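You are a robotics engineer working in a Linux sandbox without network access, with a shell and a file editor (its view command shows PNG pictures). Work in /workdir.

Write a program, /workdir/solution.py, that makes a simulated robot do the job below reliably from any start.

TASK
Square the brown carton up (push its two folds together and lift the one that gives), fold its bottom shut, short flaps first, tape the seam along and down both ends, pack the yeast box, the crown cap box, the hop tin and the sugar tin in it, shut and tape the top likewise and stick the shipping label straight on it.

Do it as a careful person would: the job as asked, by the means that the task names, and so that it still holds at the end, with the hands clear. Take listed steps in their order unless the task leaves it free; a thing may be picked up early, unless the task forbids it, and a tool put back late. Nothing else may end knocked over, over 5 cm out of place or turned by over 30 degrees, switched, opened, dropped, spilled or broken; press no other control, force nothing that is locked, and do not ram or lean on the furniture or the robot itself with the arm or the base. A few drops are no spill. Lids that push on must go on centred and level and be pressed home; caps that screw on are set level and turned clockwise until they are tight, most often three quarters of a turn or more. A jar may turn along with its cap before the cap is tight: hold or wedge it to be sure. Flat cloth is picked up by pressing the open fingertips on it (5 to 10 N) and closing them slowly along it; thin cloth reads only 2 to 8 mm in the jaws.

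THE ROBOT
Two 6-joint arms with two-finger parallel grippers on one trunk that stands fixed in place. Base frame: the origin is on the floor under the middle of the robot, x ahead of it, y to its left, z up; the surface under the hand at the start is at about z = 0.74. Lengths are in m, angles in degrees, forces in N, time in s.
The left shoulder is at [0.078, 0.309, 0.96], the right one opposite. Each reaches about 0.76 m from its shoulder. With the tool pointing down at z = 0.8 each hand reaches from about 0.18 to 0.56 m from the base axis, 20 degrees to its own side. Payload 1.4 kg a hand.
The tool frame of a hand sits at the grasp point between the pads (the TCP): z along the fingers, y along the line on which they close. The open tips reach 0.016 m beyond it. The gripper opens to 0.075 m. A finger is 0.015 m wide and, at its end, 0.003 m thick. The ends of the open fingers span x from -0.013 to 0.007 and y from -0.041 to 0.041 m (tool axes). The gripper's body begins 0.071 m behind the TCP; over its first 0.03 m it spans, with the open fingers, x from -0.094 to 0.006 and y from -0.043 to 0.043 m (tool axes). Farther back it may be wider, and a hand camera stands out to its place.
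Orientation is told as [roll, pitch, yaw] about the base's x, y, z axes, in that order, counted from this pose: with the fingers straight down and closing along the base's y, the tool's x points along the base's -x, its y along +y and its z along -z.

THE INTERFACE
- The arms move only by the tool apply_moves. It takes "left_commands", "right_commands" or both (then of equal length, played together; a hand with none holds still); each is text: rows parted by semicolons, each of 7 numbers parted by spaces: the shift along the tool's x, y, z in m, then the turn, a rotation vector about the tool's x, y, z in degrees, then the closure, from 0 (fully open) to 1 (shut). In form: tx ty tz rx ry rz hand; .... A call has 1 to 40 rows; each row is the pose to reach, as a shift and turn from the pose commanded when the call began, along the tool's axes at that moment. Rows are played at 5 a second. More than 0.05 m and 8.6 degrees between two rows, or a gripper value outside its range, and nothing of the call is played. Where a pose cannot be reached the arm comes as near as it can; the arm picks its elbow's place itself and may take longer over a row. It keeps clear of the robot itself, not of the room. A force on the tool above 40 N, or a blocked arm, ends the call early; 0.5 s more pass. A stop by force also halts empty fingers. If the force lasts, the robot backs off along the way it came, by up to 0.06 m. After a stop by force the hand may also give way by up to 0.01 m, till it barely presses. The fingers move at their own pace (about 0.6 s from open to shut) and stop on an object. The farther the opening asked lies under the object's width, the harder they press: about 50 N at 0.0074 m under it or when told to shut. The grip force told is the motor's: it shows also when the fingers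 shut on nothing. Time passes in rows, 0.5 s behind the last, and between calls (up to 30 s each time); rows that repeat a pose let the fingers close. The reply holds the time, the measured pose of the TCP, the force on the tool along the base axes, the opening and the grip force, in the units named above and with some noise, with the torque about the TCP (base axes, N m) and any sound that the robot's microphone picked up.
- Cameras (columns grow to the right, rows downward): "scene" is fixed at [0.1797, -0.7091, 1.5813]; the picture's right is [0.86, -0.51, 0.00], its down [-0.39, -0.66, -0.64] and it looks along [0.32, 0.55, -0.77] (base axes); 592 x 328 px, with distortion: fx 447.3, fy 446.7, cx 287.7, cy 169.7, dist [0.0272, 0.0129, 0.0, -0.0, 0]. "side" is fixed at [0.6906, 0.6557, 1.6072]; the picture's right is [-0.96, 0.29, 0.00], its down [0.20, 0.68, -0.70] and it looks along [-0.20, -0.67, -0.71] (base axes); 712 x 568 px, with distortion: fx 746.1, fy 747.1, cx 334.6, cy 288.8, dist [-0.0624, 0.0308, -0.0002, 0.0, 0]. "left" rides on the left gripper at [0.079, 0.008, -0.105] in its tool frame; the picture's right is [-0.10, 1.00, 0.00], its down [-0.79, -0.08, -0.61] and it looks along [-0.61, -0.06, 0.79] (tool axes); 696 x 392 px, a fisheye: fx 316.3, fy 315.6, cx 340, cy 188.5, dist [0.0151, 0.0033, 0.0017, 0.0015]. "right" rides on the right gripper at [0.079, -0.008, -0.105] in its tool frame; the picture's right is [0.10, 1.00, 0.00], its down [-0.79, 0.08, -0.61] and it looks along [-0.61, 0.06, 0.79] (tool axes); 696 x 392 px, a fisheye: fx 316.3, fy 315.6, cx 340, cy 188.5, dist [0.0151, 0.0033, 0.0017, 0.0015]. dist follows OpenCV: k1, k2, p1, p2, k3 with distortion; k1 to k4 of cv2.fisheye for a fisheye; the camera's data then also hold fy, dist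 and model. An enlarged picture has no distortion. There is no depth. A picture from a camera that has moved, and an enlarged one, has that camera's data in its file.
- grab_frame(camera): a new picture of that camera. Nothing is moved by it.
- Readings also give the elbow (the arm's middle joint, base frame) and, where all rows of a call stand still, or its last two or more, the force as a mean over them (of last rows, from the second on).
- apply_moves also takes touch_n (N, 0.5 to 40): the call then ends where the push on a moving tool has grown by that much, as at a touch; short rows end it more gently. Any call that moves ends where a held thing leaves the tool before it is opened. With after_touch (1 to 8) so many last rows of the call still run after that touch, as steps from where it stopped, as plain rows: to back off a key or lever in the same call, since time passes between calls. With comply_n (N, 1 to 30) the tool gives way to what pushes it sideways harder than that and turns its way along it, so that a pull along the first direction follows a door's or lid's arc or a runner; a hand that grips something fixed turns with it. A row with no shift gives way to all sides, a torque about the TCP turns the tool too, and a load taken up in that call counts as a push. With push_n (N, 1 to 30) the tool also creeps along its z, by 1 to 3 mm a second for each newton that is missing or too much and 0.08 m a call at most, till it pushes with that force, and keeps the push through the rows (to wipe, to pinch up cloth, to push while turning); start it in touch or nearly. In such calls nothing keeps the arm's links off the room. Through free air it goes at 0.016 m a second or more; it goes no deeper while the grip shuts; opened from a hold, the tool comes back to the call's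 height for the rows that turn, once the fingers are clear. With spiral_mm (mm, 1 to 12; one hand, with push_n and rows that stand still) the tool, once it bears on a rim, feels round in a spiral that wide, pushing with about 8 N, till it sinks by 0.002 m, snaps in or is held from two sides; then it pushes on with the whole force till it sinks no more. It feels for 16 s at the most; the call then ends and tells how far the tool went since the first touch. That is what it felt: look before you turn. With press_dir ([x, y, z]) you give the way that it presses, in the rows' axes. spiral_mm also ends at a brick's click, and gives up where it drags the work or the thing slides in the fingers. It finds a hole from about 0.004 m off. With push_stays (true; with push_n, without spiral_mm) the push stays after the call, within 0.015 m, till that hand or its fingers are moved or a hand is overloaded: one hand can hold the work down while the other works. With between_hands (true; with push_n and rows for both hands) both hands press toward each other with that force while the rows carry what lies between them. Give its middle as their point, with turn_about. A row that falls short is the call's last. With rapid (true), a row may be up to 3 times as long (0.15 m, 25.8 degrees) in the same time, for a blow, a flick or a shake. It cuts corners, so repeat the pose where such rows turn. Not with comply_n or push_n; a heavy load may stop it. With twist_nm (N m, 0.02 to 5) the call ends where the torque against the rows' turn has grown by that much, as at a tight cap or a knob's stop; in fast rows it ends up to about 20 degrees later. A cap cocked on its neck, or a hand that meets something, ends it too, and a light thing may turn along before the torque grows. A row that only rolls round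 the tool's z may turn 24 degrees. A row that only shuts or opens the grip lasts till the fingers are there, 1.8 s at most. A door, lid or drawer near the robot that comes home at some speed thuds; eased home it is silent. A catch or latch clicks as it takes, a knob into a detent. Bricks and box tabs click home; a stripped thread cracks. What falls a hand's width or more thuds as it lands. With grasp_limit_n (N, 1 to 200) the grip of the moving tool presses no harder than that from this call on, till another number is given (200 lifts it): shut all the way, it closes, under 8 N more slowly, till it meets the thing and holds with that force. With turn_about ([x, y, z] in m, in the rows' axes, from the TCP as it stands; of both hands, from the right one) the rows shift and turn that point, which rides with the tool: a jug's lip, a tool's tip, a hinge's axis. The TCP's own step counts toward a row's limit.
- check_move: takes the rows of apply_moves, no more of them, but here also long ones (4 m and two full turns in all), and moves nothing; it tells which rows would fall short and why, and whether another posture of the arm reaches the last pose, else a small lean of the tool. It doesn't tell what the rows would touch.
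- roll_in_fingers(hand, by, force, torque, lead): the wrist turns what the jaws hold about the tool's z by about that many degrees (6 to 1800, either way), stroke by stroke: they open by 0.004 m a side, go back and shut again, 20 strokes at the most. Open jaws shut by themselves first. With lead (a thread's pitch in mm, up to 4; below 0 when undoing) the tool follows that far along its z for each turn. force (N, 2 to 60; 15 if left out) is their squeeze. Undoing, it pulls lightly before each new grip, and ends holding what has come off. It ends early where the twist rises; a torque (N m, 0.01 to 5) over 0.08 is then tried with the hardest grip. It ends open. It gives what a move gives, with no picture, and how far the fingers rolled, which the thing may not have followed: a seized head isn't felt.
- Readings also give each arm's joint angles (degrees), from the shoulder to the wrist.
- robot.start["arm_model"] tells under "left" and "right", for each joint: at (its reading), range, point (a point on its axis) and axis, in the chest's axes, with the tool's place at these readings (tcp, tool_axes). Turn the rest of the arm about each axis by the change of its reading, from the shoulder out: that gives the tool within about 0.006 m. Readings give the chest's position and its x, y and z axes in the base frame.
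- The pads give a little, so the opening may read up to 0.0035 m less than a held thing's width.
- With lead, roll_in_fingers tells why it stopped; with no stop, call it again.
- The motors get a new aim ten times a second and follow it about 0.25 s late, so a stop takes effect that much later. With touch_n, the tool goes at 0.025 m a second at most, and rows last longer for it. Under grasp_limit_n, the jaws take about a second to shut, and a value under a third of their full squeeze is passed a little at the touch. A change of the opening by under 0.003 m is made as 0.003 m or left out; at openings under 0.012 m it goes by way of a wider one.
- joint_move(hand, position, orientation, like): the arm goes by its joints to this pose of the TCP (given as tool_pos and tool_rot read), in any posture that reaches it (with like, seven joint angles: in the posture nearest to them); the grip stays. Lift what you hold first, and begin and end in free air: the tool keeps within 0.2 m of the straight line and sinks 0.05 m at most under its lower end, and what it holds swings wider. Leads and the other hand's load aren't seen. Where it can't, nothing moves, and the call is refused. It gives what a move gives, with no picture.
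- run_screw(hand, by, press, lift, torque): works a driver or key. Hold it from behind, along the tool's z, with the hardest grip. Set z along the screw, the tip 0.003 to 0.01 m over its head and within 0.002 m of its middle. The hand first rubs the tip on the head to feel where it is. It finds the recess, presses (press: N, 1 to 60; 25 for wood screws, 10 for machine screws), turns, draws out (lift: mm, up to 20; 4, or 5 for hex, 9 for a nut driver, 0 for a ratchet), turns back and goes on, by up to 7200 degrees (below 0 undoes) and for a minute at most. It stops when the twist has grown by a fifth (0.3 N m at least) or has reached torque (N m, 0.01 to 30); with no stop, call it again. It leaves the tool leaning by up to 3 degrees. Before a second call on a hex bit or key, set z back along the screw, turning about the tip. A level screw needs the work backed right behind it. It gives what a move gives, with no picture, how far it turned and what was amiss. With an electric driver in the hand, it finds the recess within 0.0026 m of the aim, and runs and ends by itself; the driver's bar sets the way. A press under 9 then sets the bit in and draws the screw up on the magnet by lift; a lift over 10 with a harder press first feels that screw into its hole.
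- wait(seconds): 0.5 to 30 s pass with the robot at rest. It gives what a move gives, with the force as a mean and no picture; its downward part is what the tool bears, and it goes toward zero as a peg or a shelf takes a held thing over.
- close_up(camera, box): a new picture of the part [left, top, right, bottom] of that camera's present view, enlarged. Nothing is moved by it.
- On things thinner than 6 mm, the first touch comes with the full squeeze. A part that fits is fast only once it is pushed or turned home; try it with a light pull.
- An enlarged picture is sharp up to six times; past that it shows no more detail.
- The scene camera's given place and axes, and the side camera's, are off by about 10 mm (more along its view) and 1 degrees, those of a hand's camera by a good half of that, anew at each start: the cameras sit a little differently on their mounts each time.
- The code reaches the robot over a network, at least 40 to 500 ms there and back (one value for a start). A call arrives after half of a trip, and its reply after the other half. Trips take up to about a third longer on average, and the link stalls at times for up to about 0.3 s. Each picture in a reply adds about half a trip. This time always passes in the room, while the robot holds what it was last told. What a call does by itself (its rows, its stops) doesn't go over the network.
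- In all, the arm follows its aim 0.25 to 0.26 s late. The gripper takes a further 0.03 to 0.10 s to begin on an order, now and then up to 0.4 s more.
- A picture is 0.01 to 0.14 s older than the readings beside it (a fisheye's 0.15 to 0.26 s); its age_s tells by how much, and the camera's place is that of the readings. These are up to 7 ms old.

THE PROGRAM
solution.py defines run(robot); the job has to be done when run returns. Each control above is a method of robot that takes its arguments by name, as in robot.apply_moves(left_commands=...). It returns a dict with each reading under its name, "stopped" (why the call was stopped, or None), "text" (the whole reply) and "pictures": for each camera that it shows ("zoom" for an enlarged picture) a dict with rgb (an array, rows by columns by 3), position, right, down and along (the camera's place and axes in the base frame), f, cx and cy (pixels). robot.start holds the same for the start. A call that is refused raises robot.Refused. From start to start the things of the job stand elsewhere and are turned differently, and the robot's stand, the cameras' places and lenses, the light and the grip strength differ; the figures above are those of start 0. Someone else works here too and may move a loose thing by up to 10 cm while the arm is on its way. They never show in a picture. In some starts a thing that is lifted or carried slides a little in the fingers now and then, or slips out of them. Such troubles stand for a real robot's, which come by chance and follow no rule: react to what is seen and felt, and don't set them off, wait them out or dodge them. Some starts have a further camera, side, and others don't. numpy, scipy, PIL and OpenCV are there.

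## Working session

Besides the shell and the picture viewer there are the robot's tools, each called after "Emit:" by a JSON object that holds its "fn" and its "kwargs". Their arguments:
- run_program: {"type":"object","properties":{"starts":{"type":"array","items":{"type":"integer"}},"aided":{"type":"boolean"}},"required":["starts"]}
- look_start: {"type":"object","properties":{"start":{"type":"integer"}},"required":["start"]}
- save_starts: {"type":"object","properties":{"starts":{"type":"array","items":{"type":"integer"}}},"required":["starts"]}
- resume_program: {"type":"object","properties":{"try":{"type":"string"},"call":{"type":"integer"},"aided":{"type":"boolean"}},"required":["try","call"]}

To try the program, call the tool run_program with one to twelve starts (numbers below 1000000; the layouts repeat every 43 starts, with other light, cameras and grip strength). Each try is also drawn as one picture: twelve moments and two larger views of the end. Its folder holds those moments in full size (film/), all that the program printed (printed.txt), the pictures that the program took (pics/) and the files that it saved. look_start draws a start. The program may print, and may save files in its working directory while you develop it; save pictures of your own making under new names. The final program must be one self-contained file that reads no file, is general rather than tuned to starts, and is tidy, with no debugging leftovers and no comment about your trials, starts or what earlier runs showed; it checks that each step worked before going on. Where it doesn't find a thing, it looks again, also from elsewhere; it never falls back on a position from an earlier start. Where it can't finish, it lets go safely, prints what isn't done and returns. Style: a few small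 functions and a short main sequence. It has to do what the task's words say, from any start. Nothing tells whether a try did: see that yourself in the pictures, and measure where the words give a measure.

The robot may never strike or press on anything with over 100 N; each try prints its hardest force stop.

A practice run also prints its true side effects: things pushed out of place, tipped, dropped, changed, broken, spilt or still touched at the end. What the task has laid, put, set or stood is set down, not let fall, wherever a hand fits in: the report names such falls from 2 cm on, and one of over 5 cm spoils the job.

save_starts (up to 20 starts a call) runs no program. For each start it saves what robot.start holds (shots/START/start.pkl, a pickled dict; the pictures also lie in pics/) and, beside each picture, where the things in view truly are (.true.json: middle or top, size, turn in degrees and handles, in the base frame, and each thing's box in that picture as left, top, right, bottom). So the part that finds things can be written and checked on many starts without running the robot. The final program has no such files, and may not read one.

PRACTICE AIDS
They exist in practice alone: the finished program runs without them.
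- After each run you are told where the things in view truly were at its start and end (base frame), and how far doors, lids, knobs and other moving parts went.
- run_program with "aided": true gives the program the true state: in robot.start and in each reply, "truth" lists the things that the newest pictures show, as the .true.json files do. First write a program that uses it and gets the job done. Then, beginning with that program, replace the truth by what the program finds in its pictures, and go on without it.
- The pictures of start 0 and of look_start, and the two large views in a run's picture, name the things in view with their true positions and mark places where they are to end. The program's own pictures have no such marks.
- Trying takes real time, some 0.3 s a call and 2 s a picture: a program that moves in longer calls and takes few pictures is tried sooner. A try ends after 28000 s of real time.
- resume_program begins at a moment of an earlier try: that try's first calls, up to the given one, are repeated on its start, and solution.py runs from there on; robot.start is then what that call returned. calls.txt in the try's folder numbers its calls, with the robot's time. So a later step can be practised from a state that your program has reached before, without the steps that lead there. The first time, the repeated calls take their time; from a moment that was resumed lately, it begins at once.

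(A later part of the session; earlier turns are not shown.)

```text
truly, parts that move: brown carton back bottom flap turns from 90 (shut) to 0 (open) degrees: 0 at the start, -41.1 to 90.4 on the way, 90 at the end; brown carton back wall turns from 90 (shut) to 0 (open) degrees: 178 at the start, 47.8 to 178 on the way, 92.3 at the end; brown carton front bottom flap turns from 90 (shut) to 0 (open) degrees: 0 at the start, -34.3 to 90.4 on the way, 90 at the end; brown carton right wall turns from 90 (shut) to 0 (open) degrees: 2 at the start, 2 to 132.2 on the way, 87.7 at the end; brown carton left bottom flap turns from 90 (shut) to 0 (open) degrees: 0 at the start, -5 to 157.1 on the way, 89.7 at the end; brown carton left wall turns from 90 (shut) to 0 (open) degrees: 2 at the start, 1.9 to 132.2 on the way, 87.7 at the end; brown carton back top flap turns from 90 (shut) to 0 (open) degrees: 0 at the start, -35.8 to 90.4 on the way, 90.2 at the end; brown carton right top flap turns from 90 (shut) to 0 (open) degrees: -0 at the start, -0.9 to 156.7 on the way, 95.1 at the end

start 69: the program ran to its end; ended at 890 s after 502 calls; force stops 0; side effects: none; picture: runs/073_start69/film.png
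truly, at the start (base frame, m): brown carton middle [0.397, -0.036, 0.742], turned -84.0 degrees; yeast box middle [0.464, 0.457, 0.755], turned -6.0 degrees; brown carton inside top [0.352, -0.041, 0.828], turned -84.0 degrees; crown cap box middle [0.408, 0.315, 0.76], turned -165.0 degrees; hop tin middle [0.359, 0.143, 0.76], turned 152.0 degrees; sugar tin middle [0.459, 0.192, 0.759], turned 73.0 degrees; shipping label middle [0.669, -0.253, 0.815], turned -110.0 degrees; brown carton left bottom flap middle [0.304, -0.01, 0.749], turned to 0.0 degrees (shut 90.0, open 0.0); brown carton front bottom flap middle [0.303, -0.046, 0.742], turned to 0.0 degrees (shut 90.0, open 0.0); brown carton left wall middle [0.393, -0.001, 0.749], turned to 2.0 degrees (shut 90.0, open 0.0); brown carton back bottom flap middle [0.321, -0.215, 0.752], turned to 0.0 degrees (shut 90.0, open 0.0); brown carton back wall middle [0.414, -0.205, 0.752], turned to 178.0 degrees (shut 90.0, open 0.0); brown carton right bottom flap middle [0.328, -0.249, 0.745], turned to -0.0 degrees (shut 90.0, open 0.0); brown carton left top flap middle [0.483, 0.008, 0.749], turned to 0.0 degrees (shut 90.0, open 0.0); brown carton front top flap middle [0.49, -0.027, 0.742], turned to 0.0 degrees (shut 90.0, open 0.0); brown carton right wall middle [0.418, -0.24, 0.745], turned to 2.0 degrees (shut 90.0, open 0.0)
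truly, at the end (base frame, m): brown carton middle [0.449, 0.106, 0.792], turned -17.0 degrees; yeast box middle [0.423, -0.013, 0.762], turned -16.0 degrees; brown carton inside top [0.424, 0.023, 0.748], turned -17.0 degrees; crown cap box middle [0.438, 0.047, 0.765], turned 163.0 degrees; hop tin middle [0.418, -0.013, 0.797], turned 105.0 degrees; sugar tin middle [0.435, 0.047, 0.804], turned 62.0 degrees; shipping label middle [0.442, 0.058, 0.845], turned -109.0 degrees; brown carton left top flap middle [0.352, 0.046, 0.835], turned to 95.3 degrees (shut 90.0, open 0.0); brown carton front top flap middle [0.436, 0.065, 0.843], turned to 90.4 degrees (shut 90.0, open 0.0); brown carton left wall middle [0.31, 0.057, 0.792], turned to 87.7 degrees (shut 90.0, open 0.0); brown carton back top flap middle [0.417, -0.021, 0.843], turned to 90.1 degrees (shut 90.0, open 0.0); brown carton back wall middle [0.405, -0.062, 0.792], turned to 92.3 degrees (shut 90.0, open 0.0); red tape gun middle [0.447, -0.45, 0.769], turned 5.0 degrees; brown carton left bottom flap middle [0.352, 0.046, 0.745], turned to 89.7 degrees (shut 90.0, open 0.0); brown carton right top flap middle [0.502, -0.002, 0.836], turned to 94.8 degrees (shut 90.0, open 0.0); brown carton front bottom flap middle [0.436, 0.065, 0.742], turned to 90.0 degrees (shut 90.0, open 0.0)
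truly, parts that move: brown carton left bottom flap turns from 90 (shut) to 0 (open) degrees: 0 at the start, -5.4 to 157.1 on the way, 89.7 at the end; brown carton front bottom flap turns from 90 (shut) to 0 (open) degrees: 0 at the start, -32.6 to 90.4 on the way, 90 at the end; brown carton left wall turns from 90 (shut) to 0 (open) degrees: 2 at the start, 2 to 131.1 on the way, 87.7 at the end; brown carton back bottom flap turns from 90 (shut) to 0 (open) degrees: 0 at the start, -36.3 to 90.4 on the way, 90 at the end; brown carton back wall turns from 90 (shut) to 0 (open) degrees: 178 at the start, 48.9 to 178 on the way, 92.3 at the end; brown carton right bottom flap turns from 90 (shut) to 0 (open) degrees: -0 at the start, -3.9 to 156.7 on the way, 89.7 at the end; brown carton left top flap turns from 90 (shut) to 0 (open) degrees: 0 at the start, 0 to 157.3 on the way, 95.3 at the end; brown carton front top flap turns from 90 (shut) to 0 (open) degrees: 0 at the start, -33.8 to 90.4 on the way, 90.4 at the end

start 72: the program ran to its end; ended at 878 s after 525 calls; force stops 0; side effects: none; picture: runs/073_start72/film.png
truly, at the start (base frame, m): brown carton middle [0.487, -0.013, 0.742], turned -124.0 degrees; yeast box middle [0.553, 0.401, 0.755], turned 19.0 degrees; brown carton inside top [0.45, 0.012, 0.828], turned -124.0 degrees; crown cap box middle [0.341, 0.412, 0.76], turned -52.0 degrees; hop tin middle [0.454, 0.239, 0.76], turned -149.0 degrees; sugar tin middle [0.594, 0.185, 0.759], turned -178.0 degrees; shipping label middle [0.681, -0.274, 0.815], turned -70.0 degrees; brown carton left bottom flap middle [0.432, 0.067, 0.749], turned to 0.0 degrees (shut 90.0, open 0.0); red tape gun middle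 [0.449, -0.448, 0.769], turned 5.0 degrees; brown carton front bottom flap middle [0.409, 0.04, 0.742], turned to 0.0 degrees (shut 90.0, open 0.0); spacer tube middle [0.38, -0.695, 0.805], turned -90.0 degrees; brown carton left wall middle [0.507, 0.016, 0.749], turned to 2.0 degrees (shut 90.0, open 0.0); brown carton right top flap middle [0.446, -0.233, 0.745], turned to -0.0 degrees (shut 90.0, open 0.0); spacer tube middle [0.435, -0.695, 0.805], turned -90.0 degrees; brown carton right wall middle [0.371, -0.182, 0.745], turned to 2.0 degrees (shut 90.0, open 0.0); brown carton back top flap middle [0.469, -0.206, 0.752], turned to 0.0 degrees (shut 90.0, open 0.0)
truly, at the end (base frame, m): brown carton middle [0.448, 0.1, 0.792], turned -16.0 degrees; yeast box middle [0.424, -0.02, 0.762], turned -14.0 degrees; brown carton inside top [0.424, 0.016, 0.748], turned -16.0 degrees; crown cap box middle [0.437, 0.041, 0.767], turned -16.0 degrees; hop tin middle [0.418, -0.018, 0.797], turned -165.0 degrees; sugar tin middle [0.438, 0.041, 0.806], turned 107.0 degrees; shipping label middle [0.443, 0.057, 0.845], turned -107.0 degrees; brown carton back top flap middle [0.418, -0.028, 0.843], turned to 90.2 degrees (shut 90.0, open 0.0); brown carton back wall middle [0.407, -0.069, 0.792], turned to 92.2 degrees (shut 90.0, open 0.0); brown carton left top flap middle [0.352, 0.038, 0.835], turned to 95.6 degrees (shut 90.0, open 0.0); brown carton left wall middle [0.31, 0.048, 0.792], turned to 87.8 degrees (shut 90.0, open 0.0); brown carton back bottom flap middle [0.418, -0.028, 0.742], turned to 90.0 degrees (shut 90.0, open 0.0); brown carton front top flap middle [0.436, 0.058, 0.843], turned to 90.4 degrees (shut 90.0, open 0.0); brown carton right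 top flap middle [0.503, -0.008, 0.835], turned to 95.2 degrees (shut 90.0, open 0.0); brown carton left bottom flap middle [0.352, 0.038, 0.745], turned to 89.7 degrees (shut 90.0, open 0.0); brown carton right wall middle [0.544, -0.018, 0.792], turned to 87.8 degrees (shut 90.0, open 0.0)
truly, parts that move: brown carton left bottom flap turns from 90 (shut) to 0 (open) degrees: 0 at the start, -5.6 to 157.4 on the way, 89.7 at the end; brown carton front bottom flap turns from 90 (shut) to 0 (open) degrees: 0 at the start, -36.4 to 90.4 on the way, 90 at the end; brown carton left wall turns from 90 (shut) to 0 (open) degrees: 2 at the start, 1.9 to 132.7 on the way, 87.8 at the end; brown carton right top flap turns from 90 (shut) to 0 (open) degrees: -0 at the start, -0.6 to 157 on the way, 95.2 at the end; brown carton right wall turns from 90 (shut) to 0 (open) degrees: 2 at the start, 2 to 132.7 on the way, 87.8 at the end; brown carton back top flap turns from 90 (shut) to 0 (open) degrees: 0 at the start, -35.7 to 90.4 on the way, 90.2 at the end; brown carton right bottom flap turns from 90 (shut) to 0 (open) degrees: -0 at the start, -4.3 to 157.6 on the way, 89.8 at the end; brown carton back wall turns from 90 (shut) to 0 (open) degrees: 178 at the start, 47.3 to 178 on the way, 92.2 at the end
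Not done: sticking the label on

start 76: the program ran to its end; ended at 864 s after 505 calls; force stops 0; side effects: none; picture: runs/073_start76/film.png
truly, at the start (base frame, m): brown carton middle [0.372, 0.014, 0.742], turned -90.0 degrees; yeast box middle [0.428, 0.396, 0.755], turned -25.0 degrees; brown carton inside top [0.327, 0.014, 0.828], turned -90.0 degrees; crown cap box middle [0.378, 0.242, 0.76], turned -179.0 degrees; hop tin middle [0.562, 0.251, 0.76], turned -133.0 degrees; sugar tin middle [0.575, 0.351, 0.759], turned 172.0 degrees; shipping label middle [0.602, -0.272, 0.815], turned -121.0 degrees; brown carton front bottom flap middle [0.278, 0.014, 0.742], turned to 0.0 degrees (shut 90.0, open 0.0); brown carton left bottom flap middle [0.282, 0.049, 0.749], turned to 0.0 degrees (shut 90.0, open 0.0); brown carton left wall middle [0.372, 0.049, 0.749], turned to 2.0 degrees (shut 90.0, open 0.0); brown carton back bottom flap middle [0.279, -0.156, 0.752], turned to 0.0 degrees (shut 90.0, open 0.0); brown carton back wall middle [0.373, -0.156, 0.752], turned to 178.0 degrees (shut 90.0, open 0.0); brown carton right bottom flap middle [0.283, -0.191, 0.745], turned to -0.0 degrees (shut 90.0, open 0.0); brown carton right wall middle [0.373, -0.191, 0.745], turned to 2.0 degrees (shut 90.0, open 0.0); brown carton left top flap middle [0.462, 0.049, 0.749], turned to 0.0 degrees (shut 90.0, open 0.0); brown carton front top flap middle [0.466, 0.014, 0.742], turned to 0.0 degrees (shut 90.0, open 0.0)
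truly, at the end (base frame, m): brown carton middle [0.447, 0.107, 0.792], turned -16.0 degrees; yeast box middle [0.415, -0.01, 0.762], turned -15.0 degrees; brown carton inside top [0.423, 0.024, 0.748], turned -16.0 degrees; crown cap box middle [0.435, 0.049, 0.767], turned 164.0 degrees; hop tin middle [0.415, -0.013, 0.797], turned -179.0 degrees; sugar tin middle [0.436, 0.049, 0.806], turned 98.0 degrees; shipping label middle [0.445, 0.061, 0.845], turned -108.0 degrees; brown carton left top flap middle [0.35, 0.046, 0.836], turned to 94.8 degrees (shut 90.0, open 0.0); brown carton front top flap middle [0.435, 0.065, 0.843], turned to 90.4 degrees (shut 90.0, open 0.0); brown carton left wall middle [0.309, 0.056, 0.792], turned to 87.7 degrees (shut 90.0, open 0.0); brown carton back top flap middle [0.417, -0.02, 0.843], turned to 90.1 degrees (shut 90.0, open 0.0); brown carton back wall middle [0.405, -0.062, 0.792], turned to 92.3 degrees (shut 90.0, open 0.0); red tape gun middle [0.399, -0.456, 0.769], turned 4.0 degrees; brown carton left bottom flap middle [0.351, 0.046, 0.745], turned to 89.7 degrees (shut 90.0, open 0.0); brown carton right top flap middle [0.501, -0.001, 0.835], turned to 95.1 degrees (shut 90.0, open 0.0); brown carton front bottom flap middle [0.435, 0.065, 0.742], turned to 90.0 degrees (shut 90.0, open 0.0)
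truly, parts that move: brown carton front bottom flap turns from 90 (shut) to 0 (open) degrees: 0 at the start, -34 to 90.4 on the way, 90 at the end; brown carton left bottom flap turns from 90 (shut) to 0 (open) degrees: 0 at the start, -5.5 to 157.2 on the way, 89.7 at the end; brown carton left wall turns from 90 (shut) to 0 (open) degrees: 2 at the start, 2 to 131.9 on the way, 87.7 at the end; brown carton back bottom flap turns from 90 (shut) to 0 (open) degrees: 0 at the start, -34.6 to 90.4 on the way, 90 at the end; brown carton back wall turns from 90 (shut) to 0 (open) degrees: 178 at the start, 48.1 to 178 on the way, 92.3 at the end; brown carton right bottom flap turns from 90 (shut) to 0 (open) degrees: -0 at the start, -3.1 to 157.6 on the way, 89.7 at the end; brown carton right wall turns from 90 (shut) to 0 (open) degrees: 2 at the start, 2 to 131.9 on the way, 87.7 at the end; brown carton left top flap turns from 90 (shut) to 0 (open) degrees: 0 at the start, -0.1 to 156.5 on the way, 94.8 at the end

start 77: the program ran to its end; ended at 883 s after 509 calls; force stops 0; side effects: none; picture: runs/073_start77/film.png
truly, at the start (base frame, m): yeast box middle [0.324, 0.263, 0.755], turned 60.0 degrees; brown carton inside top [0.369, 0.073, 0.828], turned -88.0 degrees; crown cap box middle [0.444, 0.424, 0.76], turned -38.0 degrees; hop tin middle [0.582, -0.01, 0.76], turned 139.0 degrees; sugar tin middle [0.474, 0.267, 0.759], turned 151.0 degrees; shipping label middle [0.658, -0.246, 0.815], turned -111.0 degrees; brown carton back bottom flap middle [0.327, -0.099, 0.752], turned to 0.0 degrees (shut 90.0, open 0.0); brown carton front bottom flap middle [0.32, 0.071, 0.742], turned to 0.0 degrees (shut 90.0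, open 0.0); brown carton right bottom flap middle [0.332, -0.134, 0.745], turned to -0.0 degrees (shut 90.0, open 0.0); brown carton left bottom flap middle [0.322, 0.106, 0.749], turned to 0.0 degrees (shut 90.0, open 0.0); brown carton back wall middle [0.421, -0.095, 0.752], turned to 178.0 degrees (shut 90.0, open 0.0); brown carton left wall middle [0.412, 0.11, 0.749], turned to 2.0 degrees (shut 90.0, open 0.0); brown carton right wall middle [0.422, -0.13, 0.745], turned to 2.0 degrees (shut 90.0, open 0.0); brown carton left top flap middle [0.502, 0.114, 0.749], turned to 0.0 degrees (shut 90.0, open 0.0); brown carton back top flap middle [0.514, -0.091, 0.752], turned to 0.0 degrees (shut 90.0, open 0.0); brown carton front top flap middle [0.507, 0.079, 0.742], turned to 0.0 degrees (shut 90.0, open 0.0)
truly, at the end (base frame, m): brown carton middle [0.445, 0.106, 0.792], turned -16.0 degrees; yeast box middle [0.413, -0.011, 0.762], turned -15.0 degrees; brown carton inside top [0.42, 0.023, 0.748], turned -16.0 degrees; hop tin middle [0.414, -0.011, 0.797], turned 123.0 degrees; sugar tin middle [0.432, 0.051, 0.806], turned 135.0 degrees; shipping label middle [0.44, 0.06, 0.845], turned -108.0 degrees; brown carton left top flap middle [0.348, 0.046, 0.835], turned to 94.9 degrees (shut 90.0, open 0.0); brown carton front top flap middle [0.433, 0.065, 0.843], turned to 90.4 degrees (shut 90.0, open 0.0); brown carton left wall middle [0.307, 0.056, 0.792], turned to 87.7 degrees (shut 90.0, open 0.0); brown carton back top flap middle [0.414, -0.021, 0.843], turned to 90.2 degrees (shut 90.0, open 0.0); brown carton back wall middle [0.402, -0.062, 0.792], turned to 92.3 degrees (shut 90.0, open 0.0); red tape gun middle [0.399, -0.448, 0.769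], turned 5.0 degrees; brown carton left bottom flap middle [0.348, 0.046, 0.745], turned to 89.7 degrees (shut 90.0, open 0.0); brown carton front bottom flap middle [0.433, 0.065, 0.742], turned to 90.0 degrees (shut 90.0, open 0.0); brown carton right top flap middle [0.499, -0.002, 0.835], turned to 95.3 degrees (shut 90.0, open 0.0); brown carton back bottom flap middle [0.414, -0.021, 0.742], turned to 90.0 degrees (shut 90.0, open 0.0)
truly, parts that move: brown carton back bottom flap turns from 90 (shut) to 0 (open) degrees: 0 at the start, -36.4 to 90.4 on the way, 90 at the end; brown carton front bottom flap turns from 90 (shut) to 0 (open) degrees: 0 at the start, -33.6 to 90.4 on the way, 90 at the end; brown carton right bottom flap turns from 90 (shut) to 0 (open) degrees: -0 at the start, -3.7 to 157.9 on the way, 89.7 at the end; brown carton left bottom flap turns from 90 (shut) to 0 (open) degrees: 0 at the start, -4.9 to 157.3 on the way, 89.7 at the end; brown carton back wall turns from 90 (shut) to 0 (open) degrees: 178 at the start, 49.6 to 178 on the way, 92.3 at the end; brown carton left wall turns from 90 (shut) to 0 (open) degrees: 2 at the start, 2 to 130.4 on the way, 87.7 at the end; brown carton right wall turns from 90 (shut) to 0 (open) degrees: 2 at the start, 2 to 130.4 on the way, 87.7 at the end; brown carton left top flap turns from 90 (shut) to 0 (open) degrees: 0 at the start, 0 to 156.8 on the way, 94.9 at the end

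start 80: the program ran to its end; ended at 947 s after 504 calls; force stops 0; side effects: none; picture: runs/073_start80/film.png
truly, at the start (base frame, m): brown carton middle [0.485, 0.172, 0.742], turned -95.0 degrees; yeast box middle [0.298, 0.255, 0.755], turned -35.0 degrees; brown carton inside top [0.441, 0.176, 0.828], turned -95.0 degrees; crown cap box middle [0.372, 0.42, 0.76], turned -47.0 degrees; hop tin middle [0.65, 0.151, 0.76], turned 8.0 degrees; sugar tin middle [0.491, 0.449, 0.759], turned -37.0 degrees; shipping label middle [0.735, -0.247, 0.815], turned -52.0 degrees; brown carton back bottom flap middle [0.376, 0.011, 0.752], turned to 0.0 degrees (shut 90.0, open 0.0); brown carton left bottom flap middle [0.398, 0.215, 0.749], turned to 0.0 degrees (shut 90.0, open 0.0); brown carton back wall middle [0.47, 0.002, 0.752], turned to 178.0 degrees (shut 90.0, open 0.0); brown carton front bottom flap middle [0.391, 0.18, 0.742], turned to 0.0 degrees (shut 90.0, open 0.0); brown carton left wall middle [0.488, 0.207, 0.749], turned to 2.0 degrees (shut 90.0, open 0.0); brown carton back top flap middle [0.563, -0.006, 0.752], turned to 0.0 degrees (shut 90.0, open 0.0); brown carton left top flap middle [0.578, 0.199, 0.749], turned to 0.0 degrees (shut 90.0, open 0.0); brown carton front top flap middle [0.578, 0.163, 0.742], turned to 0.0 degrees (shut 90.0, open 0.0)
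truly, at the end (base frame, m): brown carton middle [0.451, 0.107, 0.792], turned -16.0 degrees; yeast box middle [0.427, -0.013, 0.762], turned -16.0 degrees; crown cap box middle [0.44, 0.05, 0.767], turned -16.0 degrees; hop tin middle [0.424, -0.011, 0.797], turned -7.0 degrees; sugar tin middle [0.441, 0.05, 0.806], turned -52.0 degrees; shipping label middle [0.446, 0.066, 0.845], turned -108.0 degrees; brown carton left top flap middle [0.355, 0.046, 0.835], turned to 95.1 degrees (shut 90.0, open 0.0); brown carton front top flap middle [0.439, 0.066, 0.843], turned to 90.4 degrees (shut 90.0, open 0.0); brown carton left wall middle [0.313, 0.056, 0.792], turned to 87.7 degrees (shut 90.0, open 0.0); brown carton back top flap middle [0.422, -0.02, 0.843], turned to 90.2 degrees (shut 90.0, open 0.0); brown carton back wall middle [0.41, -0.061, 0.792], turned to 92.3 degrees (shut 90.0, open 0.0); red tape gun middle [0.448, -0.4, 0.769], turned 5.0 degrees; brown carton left bottom flap middle [0.355, 0.046, 0.745], turned to 89.7 degrees (shut 90.0, open 0.0); brown carton right top flap middle [0.506, 0.0, 0.835], turned to 95.4 degrees (shut 90.0, open 0.0); brown carton front bottom flap middle [0.439, 0.066, 0.742], turned to 90.0 degrees (shut 90.0, open 0.0); brown carton back bottom flap middle [0.422, -0.02, 0.742], turned to 90.0 degrees (shut 90.0, open 0.0)
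truly, parts that move: brown carton back bottom flap turns from 90 (shut) to 0 (open) degrees: 0 at the start, -44.1 to 90.4 on the way, 90 at the end; brown carton left bottom flap turns from 90 (shut) to 0 (open) degrees: 0 at the start, -5.9 to 157.6 on the way, 89.7 at the end; brown carton back wall turns from 90 (shut) to 0 (open) degrees: 178 at the start, 48.7 to 178 on the way, 92.3 at the end; brown carton front bottom flap turns from 90 (shut) to 0 (open) degrees: 0 at the start, -32.2 to 90.4 on the way, 90 at the end; brown carton left wall turns from 90 (shut) to 0 (open) degrees: 2 at the start, 2 to 131.3 on the way, 87.7 at the end; brown carton back top flap turns from 90 (shut) to 0 (open) degrees: 0 at the start, -30.9 to 90.5 on the way, 90.2 at the end; brown carton left top flap turns from 90 (shut) to 0 (open) degrees: 0 at the start, 0 to 157 on the way, 95.1 at the end; brown carton front top flap turns from 90 (shut) to 0 (open) degrees: 0 at the start, -35.3 to 90.4 on the way, 90.4 at the end

start 81: the program ran to its end; ended at 997 s after 512 calls; force stops 0; side effects: none; picture: runs/073_start81/film.png
truly, at the start (base frame, m): brown carton middle [0.38, 0.025, 0.742], turned -90.0 degrees; yeast box middle [0.315, 0.433, 0.755], turned -161.0 degrees; brown carton inside top [0.335, 0.025, 0.828], turned -90.0 degrees; crown cap box middle [0.236, 0.269, 0.76], turned 10.0 degrees; hop tin middle [0.569, 0.211, 0.76], turned 140.0 degrees; sugar tin middle [0.422, 0.325, 0.759], turned -135.0 degrees; shipping label middle [0.565, -0.33, 0.815], turned -90.0 degrees; brown carton back bottom flap middle [0.286, -0.145, 0.752], turned to 0.0 degrees (shut 90.0, open 0.0); brown carton front bottom flap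 middle [0.286, 0.025, 0.742], turned to 0.0 degrees (shut 90.0, open 0.0); brown carton left bottom flap middle [0.29, 0.06, 0.749], turned to 0.0 degrees (shut 90.0, open 0.0); brown carton right bottom flap middle [0.29, -0.18, 0.745], turned to -0.0 degrees (shut 90.0, open 0.0); brown carton back wall middle [0.38, -0.145, 0.752], turned to 178.0 degrees (shut 90.0, open 0.0); brown carton left wall middle [0.38, 0.06, 0.749], turned to 2.0 degrees (shut 90.0, open 0.0); brown carton right wall middle [0.38, -0.18, 0.745], turned to 2.0 degrees (shut 90.0, open 0.0); brown carton back top flap middle [0.474, -0.145, 0.752], turned to 0.0 degrees (shut 90.0, open 0.0); brown carton front top flap middle [0.474, 0.025, 0.742], turned to 0.0 degrees (shut 90.0, open 0.0)
truly, at the end (base frame, m): brown carton middle [0.449, 0.11, 0.792], turned -16.0 degrees; yeast box middle [0.419, -0.007, 0.762], turned 164.0 degrees; brown carton inside top [0.426, 0.027, 0.748], turned -16.0 degrees; crown cap box middle [0.437, 0.055, 0.767], turned -16.0 degrees; hop tin middle [0.417, -0.006, 0.797], turned 123.0 degrees; sugar tin middle [0.44, 0.055, 0.806], turned -151.0 degrees; shipping label middle [0.448, 0.064, 0.845], turned -106.0 degrees; brown carton left top flap middle [0.353, 0.048, 0.835], turned to 94.9 degrees (shut 90.0, open 0.0); brown carton front top flap middle [0.438, 0.068, 0.843], turned to 90.3 degrees (shut 90.0, open 0.0); brown carton left wall middle [0.312, 0.058, 0.792], turned to 87.7 degrees (shut 90.0, open 0.0); brown carton back top flap middle [0.42, -0.017, 0.843], turned to 90.2 degrees (shut 90.0, open 0.0); brown carton back wall middle [0.409, -0.059, 0.792], turned to 92.3 degrees (shut 90.0, open 0.0); red tape gun middle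 [0.395, -0.452, 0.769], turned 4.0 degrees; brown carton left bottom flap middle [0.354, 0.048, 0.745], turned to 89.7 degrees (shut 90.0, open 0.0); brown carton right top flap middle [0.504, 0.003, 0.835], turned to 95.2 degrees (shut 90.0, open 0.0); brown carton front bottom flap middle [0.438, 0.068, 0.742], turned to 90.0 degrees (shut 90.0, open 0.0)
truly, parts that move: brown carton back bottom flap turns from 90 (shut) to 0 (open) degrees: 0 at the start, -37.6 to 90.4 on the way, 90 at the end; brown carton front bottom flap turns from 90 (shut) to 0 (open) degrees: 0 at the start, -32.6 to 90.4 on the way, 90 at the end; brown carton left bottom flap turns from 90 (shut) to 0 (open) degrees: 0 at the start, -5.9 to 157 on the way, 89.7 at the end; brown carton right bottom flap turns from 90 (shut) to 0 (open) degrees: -0 at the start, -3.4 to 157 on the way, 89.8 at the end; brown carton back wall turns from 90 (shut) to 0 (open) degrees: 178 at the start, 48.8 to 178 on the way, 92.3 at the end; brown carton left wall turns from 90 (shut) to 0 (open) degrees: 2 at the start, 2 to 131.1 on the way, 87.7 at the end; brown carton right wall turns from 90 (shut) to 0 (open) degrees: 2 at the start, 2 to 131.2 on the way, 87.7 at the end; brown carton back top flap turns from 90 (shut) to 0 (open) degrees: 0 at the start, -32.8 to 90.5 on the way, 90.2 at the end
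```

```bash
cd /workdir; grep -n "STEP\|TROUBLE" runs/073_start60/log.txt | head -20; awk 'NR>=255 && NR<=300' runs/073_start60/log.txt | cut -c1-330; tail -3 runs/073_start60/log.txt | cut -c1-400; for s in 61 62 64 65 66 69 72 76 77 80 81; do echo $s; grep "TROUBLE\|GAVE" runs/073_start$s/log.txt | cut -c1-200; done
```

```text
1:[0 0s] STEP 0 survey
21:[27 38s] STEP 1 clear_bench
35:[38 59s] STEP 2 square_up
74:[89 206s] STEP 3 splay_long_flaps
98:[105 224s] STEP 4 fold_short_flaps
128:[130 260s] STEP 5 fold_long_flaps
157:[156 305s] STEP 6 tape_seam
240:[226 438s] STEP 7 turn_over
[244 478s]   play 15  R (297 -328 970) e(-3 2 0) 0deg F(0 0 1) g75.1 q(-10 -22 124 51 84 -10) L (257 -82 928) e(-2 -2 3) 1deg F(0 3 0) g52.9 q(78 21 109 22 150 60)
[245 479s]   play 4  L (283 -84 914) e(0 0 0) 0deg F(0 -1 1) g52.9 q(74 24 110 14 149 54) left hand out of reach, approached as far as the arm can: row 2 (row 2: the arm would meet the robot's body; short by 0.005 m and 0.0 degrees)
[246 480s]   play 3  L (283 -85 914) e(0 0 0) 0deg F(0 -1 0) g52.9 q(74 24 110 14 149 54) left hand out of reach, approached as far as the arm can: row 1 (row 1: the arm would meet the robot's body; short by 0.013 m and 0.0 degrees)
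[247 481s]   play 3  L (283 -85 914) e(0 0 0) 0deg F(-1 0 1) g52.9 q(74 24 110 14 149 54) left hand out of reach, approached as far as the arm can: row 1 (row 1: the arm would meet the robot's body; short by 0.014 m and 0.0 degrees)
[248 482s]   play 3  L (283 -85 914) e(0 0 0) 0deg F(0 0 1) g52.9 q(74 24 110 14 149 54) left hand out of reach, approached as far as the arm can: row 1 (row 1: the arm would meet the robot's body; short by 0.013 m and 0.0 degrees)
[249 483s]   play 3  L (283 -85 914) e(0 0 0) 0deg F(-1 0 1) g52.9 q(74 24 110 14 149 54) left hand out of reach, approached as far as the arm can: row 1 (row 1: the arm would meet the robot's body; short by 0.015 m and 0.0 degrees)
[250 484s]   play 3  L (283 -85 914) e(0 0 0) 0deg F(-1 -1 1) g52.9 q(74 24 110 14 149 54) left hand out of reach, approached as far as the arm can: row 1 (row 1: the arm would meet the robot's body; short by 0.013 m and 0.0 degrees)
[251 484s]   play 3  L (283 -85 914) e(0 0 0) 0deg F(0 0 0) g52.9 q(74 24 110 14 149 54) left hand out of reach, approached as far as the arm can: row 1 (row 1: the arm would meet the robot's body; short by 0.012 m and 0.0 degrees)
[252 485s]   play 3  L (283 -85 914) e(0 0 0) 0deg F(-1 -1 0) g52.9 q(74 24 110 14 149 54) left hand out of reach, approached as far as the arm can: row 1 (row 1: the arm would meet the robot's body; short by 0.014 m and 0.0 degrees)
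[253 486s]   play 3  L (283 -85 914) e(0 0 0) 0deg F(0 0 0) g52.9 q(74 24 110 14 149 54) left hand out of reach, approached as far as the arm can: row 1 (row 1: the arm would meet the robot's body; short by 0.012 m and 0.0 degrees)
[254 487s]   play 3  L (283 -85 914) e(0 0 0) 0deg F(-1 0 1) g52.9 q(74 24 110 14 149 54) left hand out of reach, approached as far as the arm can: row 1 (row 1: the arm would meet the robot's body; short by 0.012 m and 0.0 degrees)
[255 488s]   play 3  L (283 -85 914) e(0 0 0) 0deg F(0 1 0) g52.9 q(74 24 110 14 149 54) left hand out of reach, approached as far as the arm can: row 1 (row 1: the arm would meet the robot's body; short by 0.013 m and 0.0 degrees)
[256 489s]   play 3  L (282 -85 914) e(0 0 0) 0deg F(-1 5 0) g52.9 q(74 24 110 14 149 54) left hand out of reach, approached as far as the arm can: row 1 (row 1: the arm would meet the robot's body; short by 0.013 m and 0.0 degrees)
[257 490s]   play 3  L (283 -85 914) e(0 0 0) 0deg F(0 1 1) g52.9 q(74 24 110 14 149 54) left hand out of reach, approached as far as the arm can: row 1 (row 1: the arm would meet the robot's body; short by 0.014 m and 0.0 degrees)
[258 491s]   play 3  L (283 -85 914) e(0 0 0) 0deg F(0 0 0) g52.9 q(74 24 110 14 149 54) left hand out of reach, approached as far as the arm can: row 1 (row 1: the arm would meet the robot's body; short by 0.012 m and 0.0 degrees)
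[259 492s]   play 3  L (283 -85 914) e(0 0 0) 0deg F(0 -1 0) g52.9 q(74 24 110 14 149 54) left hand out of reach, approached as far as the arm can: row 1 (row 1: the arm would meet the robot's body; short by 0.012 m and 0.0 degrees)
[260 492s]   play 3  L (283 -85 914) e(0 0 0) 0deg F(0 0 1) g52.9 q(74 24 110 14 149 54) left hand out of reach, approached as far as the arm can: row 1 (row 1: the arm would meet the robot's body; short by 0.014 m and 0.0 degrees)
[261 493s]   play 3  L (283 -85 914) e(0 0 0) 0deg F(0 -1 0) g52.9 q(74 24 110 14 149 54) left hand out of reach, approached as far as the arm can: row 1 (row 1: the arm would meet the robot's body; short by 0.013 m and 0.0 degrees)
[262 494s]   play 3  L (283 -85 914) e(0 0 0) 0deg F(0 1 0) g52.9 q(74 24 110 14 149 54) left hand out of reach, approached as far as the arm can: row 1 (row 1: the arm would meet the robot's body; short by 0.013 m and 0.0 degrees)
[263 495s]   play 3  L (283 -85 914) e(0 0 0) 0deg F(0 0 0) g52.9 q(74 24 110 14 149 54) left hand out of reach, approached as far as the arm can: row 1 (row 1: the arm would meet the robot's body; short by 0.013 m and 0.0 degrees)
[264 496s]   play 3  L (283 -84 913) e(0 0 0) 0deg F(0 1 1) g52.9 q(74 24 110 14 149 54) left hand out of reach, approached as far as the arm can: row 1 (row 1: the arm would meet the robot's body; short by 0.012 m and 0.0 degrees)
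[265 497s]   play 3  L (283 -84 913) e(0 0 0) 0deg F(-1 0 1) g52.9 q(74 24 110 14 149 54) left hand out of reach, approached as far as the arm can: row 1 (row 1: the arm would meet the robot's body; short by 0.012 m and 0.0 degrees)
[266 498s]   play 3  L (283 -84 913) e(0 0 0) 0deg F(-1 2 0) g52.9 q(74 24 110 14 149 54) left hand out of reach, approached as far as the arm can: row 1 (row 1: the arm would meet the robot's body; short by 0.013 m and 0.0 degrees)
[267 498s]   play 3  L (283 -84 913) e(0 0 0) 0deg F(-1 1 0) g52.9 q(74 24 110 14 149 54) left hand out of reach, approached as far as the arm can: row 1 (row 1: the arm would meet the robot's body; short by 0.013 m and 0.0 degrees)
[268 499s]   play 3  L (284 -85 914) e(0 0 0) 0deg F(-1 0 1) g52.9 q(74 24 110 13 149 54) left hand out of reach, approached as far as the arm can: row 1 (row 1: the arm would meet the robot's body; short by 0.011 m and 0.0 degrees)
[269 500s]   play 3  L (284 -85 914) e(0 0 0) 0deg F(1 0 1) g52.9 q(74 24 110 13 149 54) left hand out of reach, approached as far as the arm can: row 1 (row 1: the arm would meet the robot's body; short by 0.012 m and 0.0 degrees)
[270 501s]   play 3  L (284 -85 914) e(0 0 0) 0deg F(0 0 0) g52.9 q(74 24 110 13 149 54) left hand out of reach, approached as far as the arm can: row 1 (row 1: the arm would meet the robot's body; short by 0.013 m and 0.0 degrees)
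[271 502s]   play 3  L (284 -85 914) e(0 0 0) 0deg F(-1 1 0) g52.9 q(74 24 110 13 149 54) left hand out of reach, approached as far as the arm can: row 1 (row 1: the arm would meet the robot's body; short by 0.012 m and 0.0 degrees)
[272 503s]   play 3  L (284 -85 914) e(0 0 0) 0deg F(-1 0 0) g52.9 q(74 24 110 13 149 54) left hand out of reach, approached as far as the arm can: row 1 (row 1: the arm would meet the robot's body; short by 0.013 m and 0.0 degrees)
[273 504s]   play 3  L (284 -85 914) e(0 0 0) 0deg F(-1 0 1) g52.9 q(74 24 110 13 149 54) left hand out of reach, approached as far as the arm can: row 1 (row 1: the arm would meet the robot's body; short by 0.012 m and 0.0 degrees)
[274 505s]   play 3  L (284 -85 914) e(0 0 0) 0deg F(-1 0 0) g52.9 q(74 24 110 13 149 54) left hand out of reach, approached as far as the arm can: row 1 (row 1: the arm would meet the robot's body; short by 0.012 m and 0.0 degrees)
[275 506s]   play 3  L (284 -85 914) e(0 0 0) 0deg F(0 0 1) g52.9 q(74 24 110 13 149 54) left hand out of reach, approached as far as the arm can: row 1 (row 1: the arm would meet the robot's body; short by 0.013 m and 0.0 degrees)
[276 506s]   play 3  L (284 -85 914) e(0 0 0) 0deg F(0 -1 1) g52.9 q(74 24 110 13 149 54) left hand out of reach, approached as far as the arm can: row 1 (row 1: the arm would meet the robot's body; short by 0.012 m and 0.0 degrees)
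[277 507s]   play 3  L (284 -85 914) e(0 0 0) 0deg F(0 -1 0) g52.9 q(74 24 110 13 149 54) left hand out of reach, approached as far as the arm can: row 1 (row 1: the arm would meet the robot's body; short by 0.013 m and 0.0 degrees)
[278 508s]   play 3  L (284 -84 913) e(0 0 0) 0deg F(0 0 1) g52.9 q(74 24 110 13 149 54) left hand out of reach, approached as far as the arm can: row 1 (row 1: the arm would meet the robot's body; short by 0.013 m and 0.0 degrees)
[279 509s]   play 3  L (284 -84 913) e(0 0 0) 0deg F(0 0 0) g52.9 q(74 24 110 13 149 54) left hand out of reach, approached as far as the arm can: row 1 (row 1: the arm would meet the robot's body; short by 0.013 m and 0.0 degrees)
[280 510s]   play 3  L (284 -84 913) e(0 0 0) 0deg F(0 -1 0) g52.9 q(74 24 110 13 149 54) left hand out of reach, approached as far as the arm can: row 1 (row 1: the arm would meet the robot's body; short by 0.012 m and 0.0 degrees)
[281 511s]   play 3  L (284 -84 913) e(0 0 0) 0deg F(-1 0 0) g52.9 q(74 24 110 13 149 54) left hand out of reach, approached as far as the arm can: row 1 (row 1: the arm would meet the robot's body; short by 0.013 m and 0.0 degrees)
[282 512s]   play 3  L (284 -84 913) e(0 0 0) 0deg F(0 0 1) g52.9 q(74 24 110 13 149 54) left hand out of reach, approached as far as the arm can: row 1 (row 1: the arm would meet the robot's body; short by 0.013 m and 0.0 degrees)
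[283 513s]   play 3  L (284 -84 913) e(0 0 0) 0deg F(-1 -1 0) g52.9 q(74 24 110 13 149 54) left hand out of reach, approached as far as the arm can: row 1 (row 1: the arm would meet the robot's body; short by 0.012 m and 0.0 degrees)
[284 514s]   play 3  L (284 -84 913) e(0 0 0) 0deg F(-1 0 1) g52.9 q(74 24 110 13 149 54) left hand out of reach, approached as far as the arm can: row 1 (row 1: the arm would meet the robot's body; short by 0.011 m and 0.0 degrees)
[285 514s]   play 3  L (284 -84 913) e(0 0 0) 0deg F(0 0 0) g52.9 q(74 24 110 13 149 54) left hand out of reach, approached as far as the arm can: row 1 (row 1: the arm would meet the robot's body; short by 0.013 m and 0.0 degrees)
[286 515s]   play 3  L (284 -84 913) e(0 0 0) 0deg F(0 0 0) g52.9 q(74 24 110 13 149 54) left hand out of reach, approached as far as the arm can: row 1 (row 1: the arm would meet the robot's body; short by 0.012 m and 0.0 degrees)
[287 516s]   play 3  L (284 -84 913) e(0 0 0) 0deg F(-1 0 1) g52.9 q(74 24 110 13 149 54) left hand out of reach, approached as far as the arm can: row 1 (row 1: the arm would meet the robot's body; short by 0.013 m and 0.0 degrees)
[288 517s]   play 3  L (284 -84 913) e(0 0 0) 0deg F(0 0 0) g52.9 q(74 24 110 13 149 54) left hand out of reach, approached as far as the arm can: row 1 (row 1: the arm would meet the robot's body; short by 0.011 m and 0.0 degrees)
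[289 518s]   play 3  L (284 -84 913) e(0 0 0) 0deg F(-1 -1 0) g52.9 q(74 24 110 13 149 54) left hand out of reach, approached as far as the arm can: row 1 (row 1: the arm would meet the robot's body; short by 0.013 m and 0.0 degrees)
[33823 29983s]   play 3  L (284 -84 910) e(0 0 0) 0deg F(0 0 -1) g52.9 q(74 24 110 13 148 54) left hand out of reach, approached as far as the arm can: row 1 (row 1: the arm would meet the robot's body; short by 0.012 m and 0.0 degrees)
[33824 29984s]   play 3  L (284 -84 910) e(0 0 0) 0deg F(0 0 0) g52.9 q(74 24 110 13 148 54) left hand out of reach, approached as far as the arm can: row 1 (row 1: the arm would meet the robot's body; short by 0.011 m and 0.0 degrees)
[33825 29985s]   play 3  L (284 -84 910) e(0 0 0) 0deg F(1 0 0) g52.9 q(74 24 110 13 148 54) left hand out of reach, approached as far as the arm can: row 1 (row 1: the arm would meet the robot's body; short by 0.012 m and 0.0 degrees)
61
62
[245 487s] TROUBLE the tape does not lie all along the seam
64
[298 626s] TROUBLE the yeast box is not in the carton
[329 666s] TROUBLE the yeast box was not found again
[360 710s] TROUBLE the yeast box was not found again
[391 752s] TROUBLE the yeast box was not found again
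[422 795s] TROUBLE the yeast box was not found again
[423 795s] GAVE UP pack
65
66
69
72
[498 852s] TROUBLE Traceback (most recent call last):
[503 863s] TROUBLE Traceback (most recent call last):
[505 871s] TROUBLE Traceback (most recent call last):
[507 872s] TROUBLE Traceback (most recent call last):
[509 874s] TROUBLE Traceback (most recent call last):
[510 874s] GAVE UP stick_label
[512 875s] TROUBLE Traceback (most recent call last):
[514 877s] TROUBLE Traceback (most recent call last):
[516 878s] TROUBLE Traceback (most recent call last):
76
77
80
81
```

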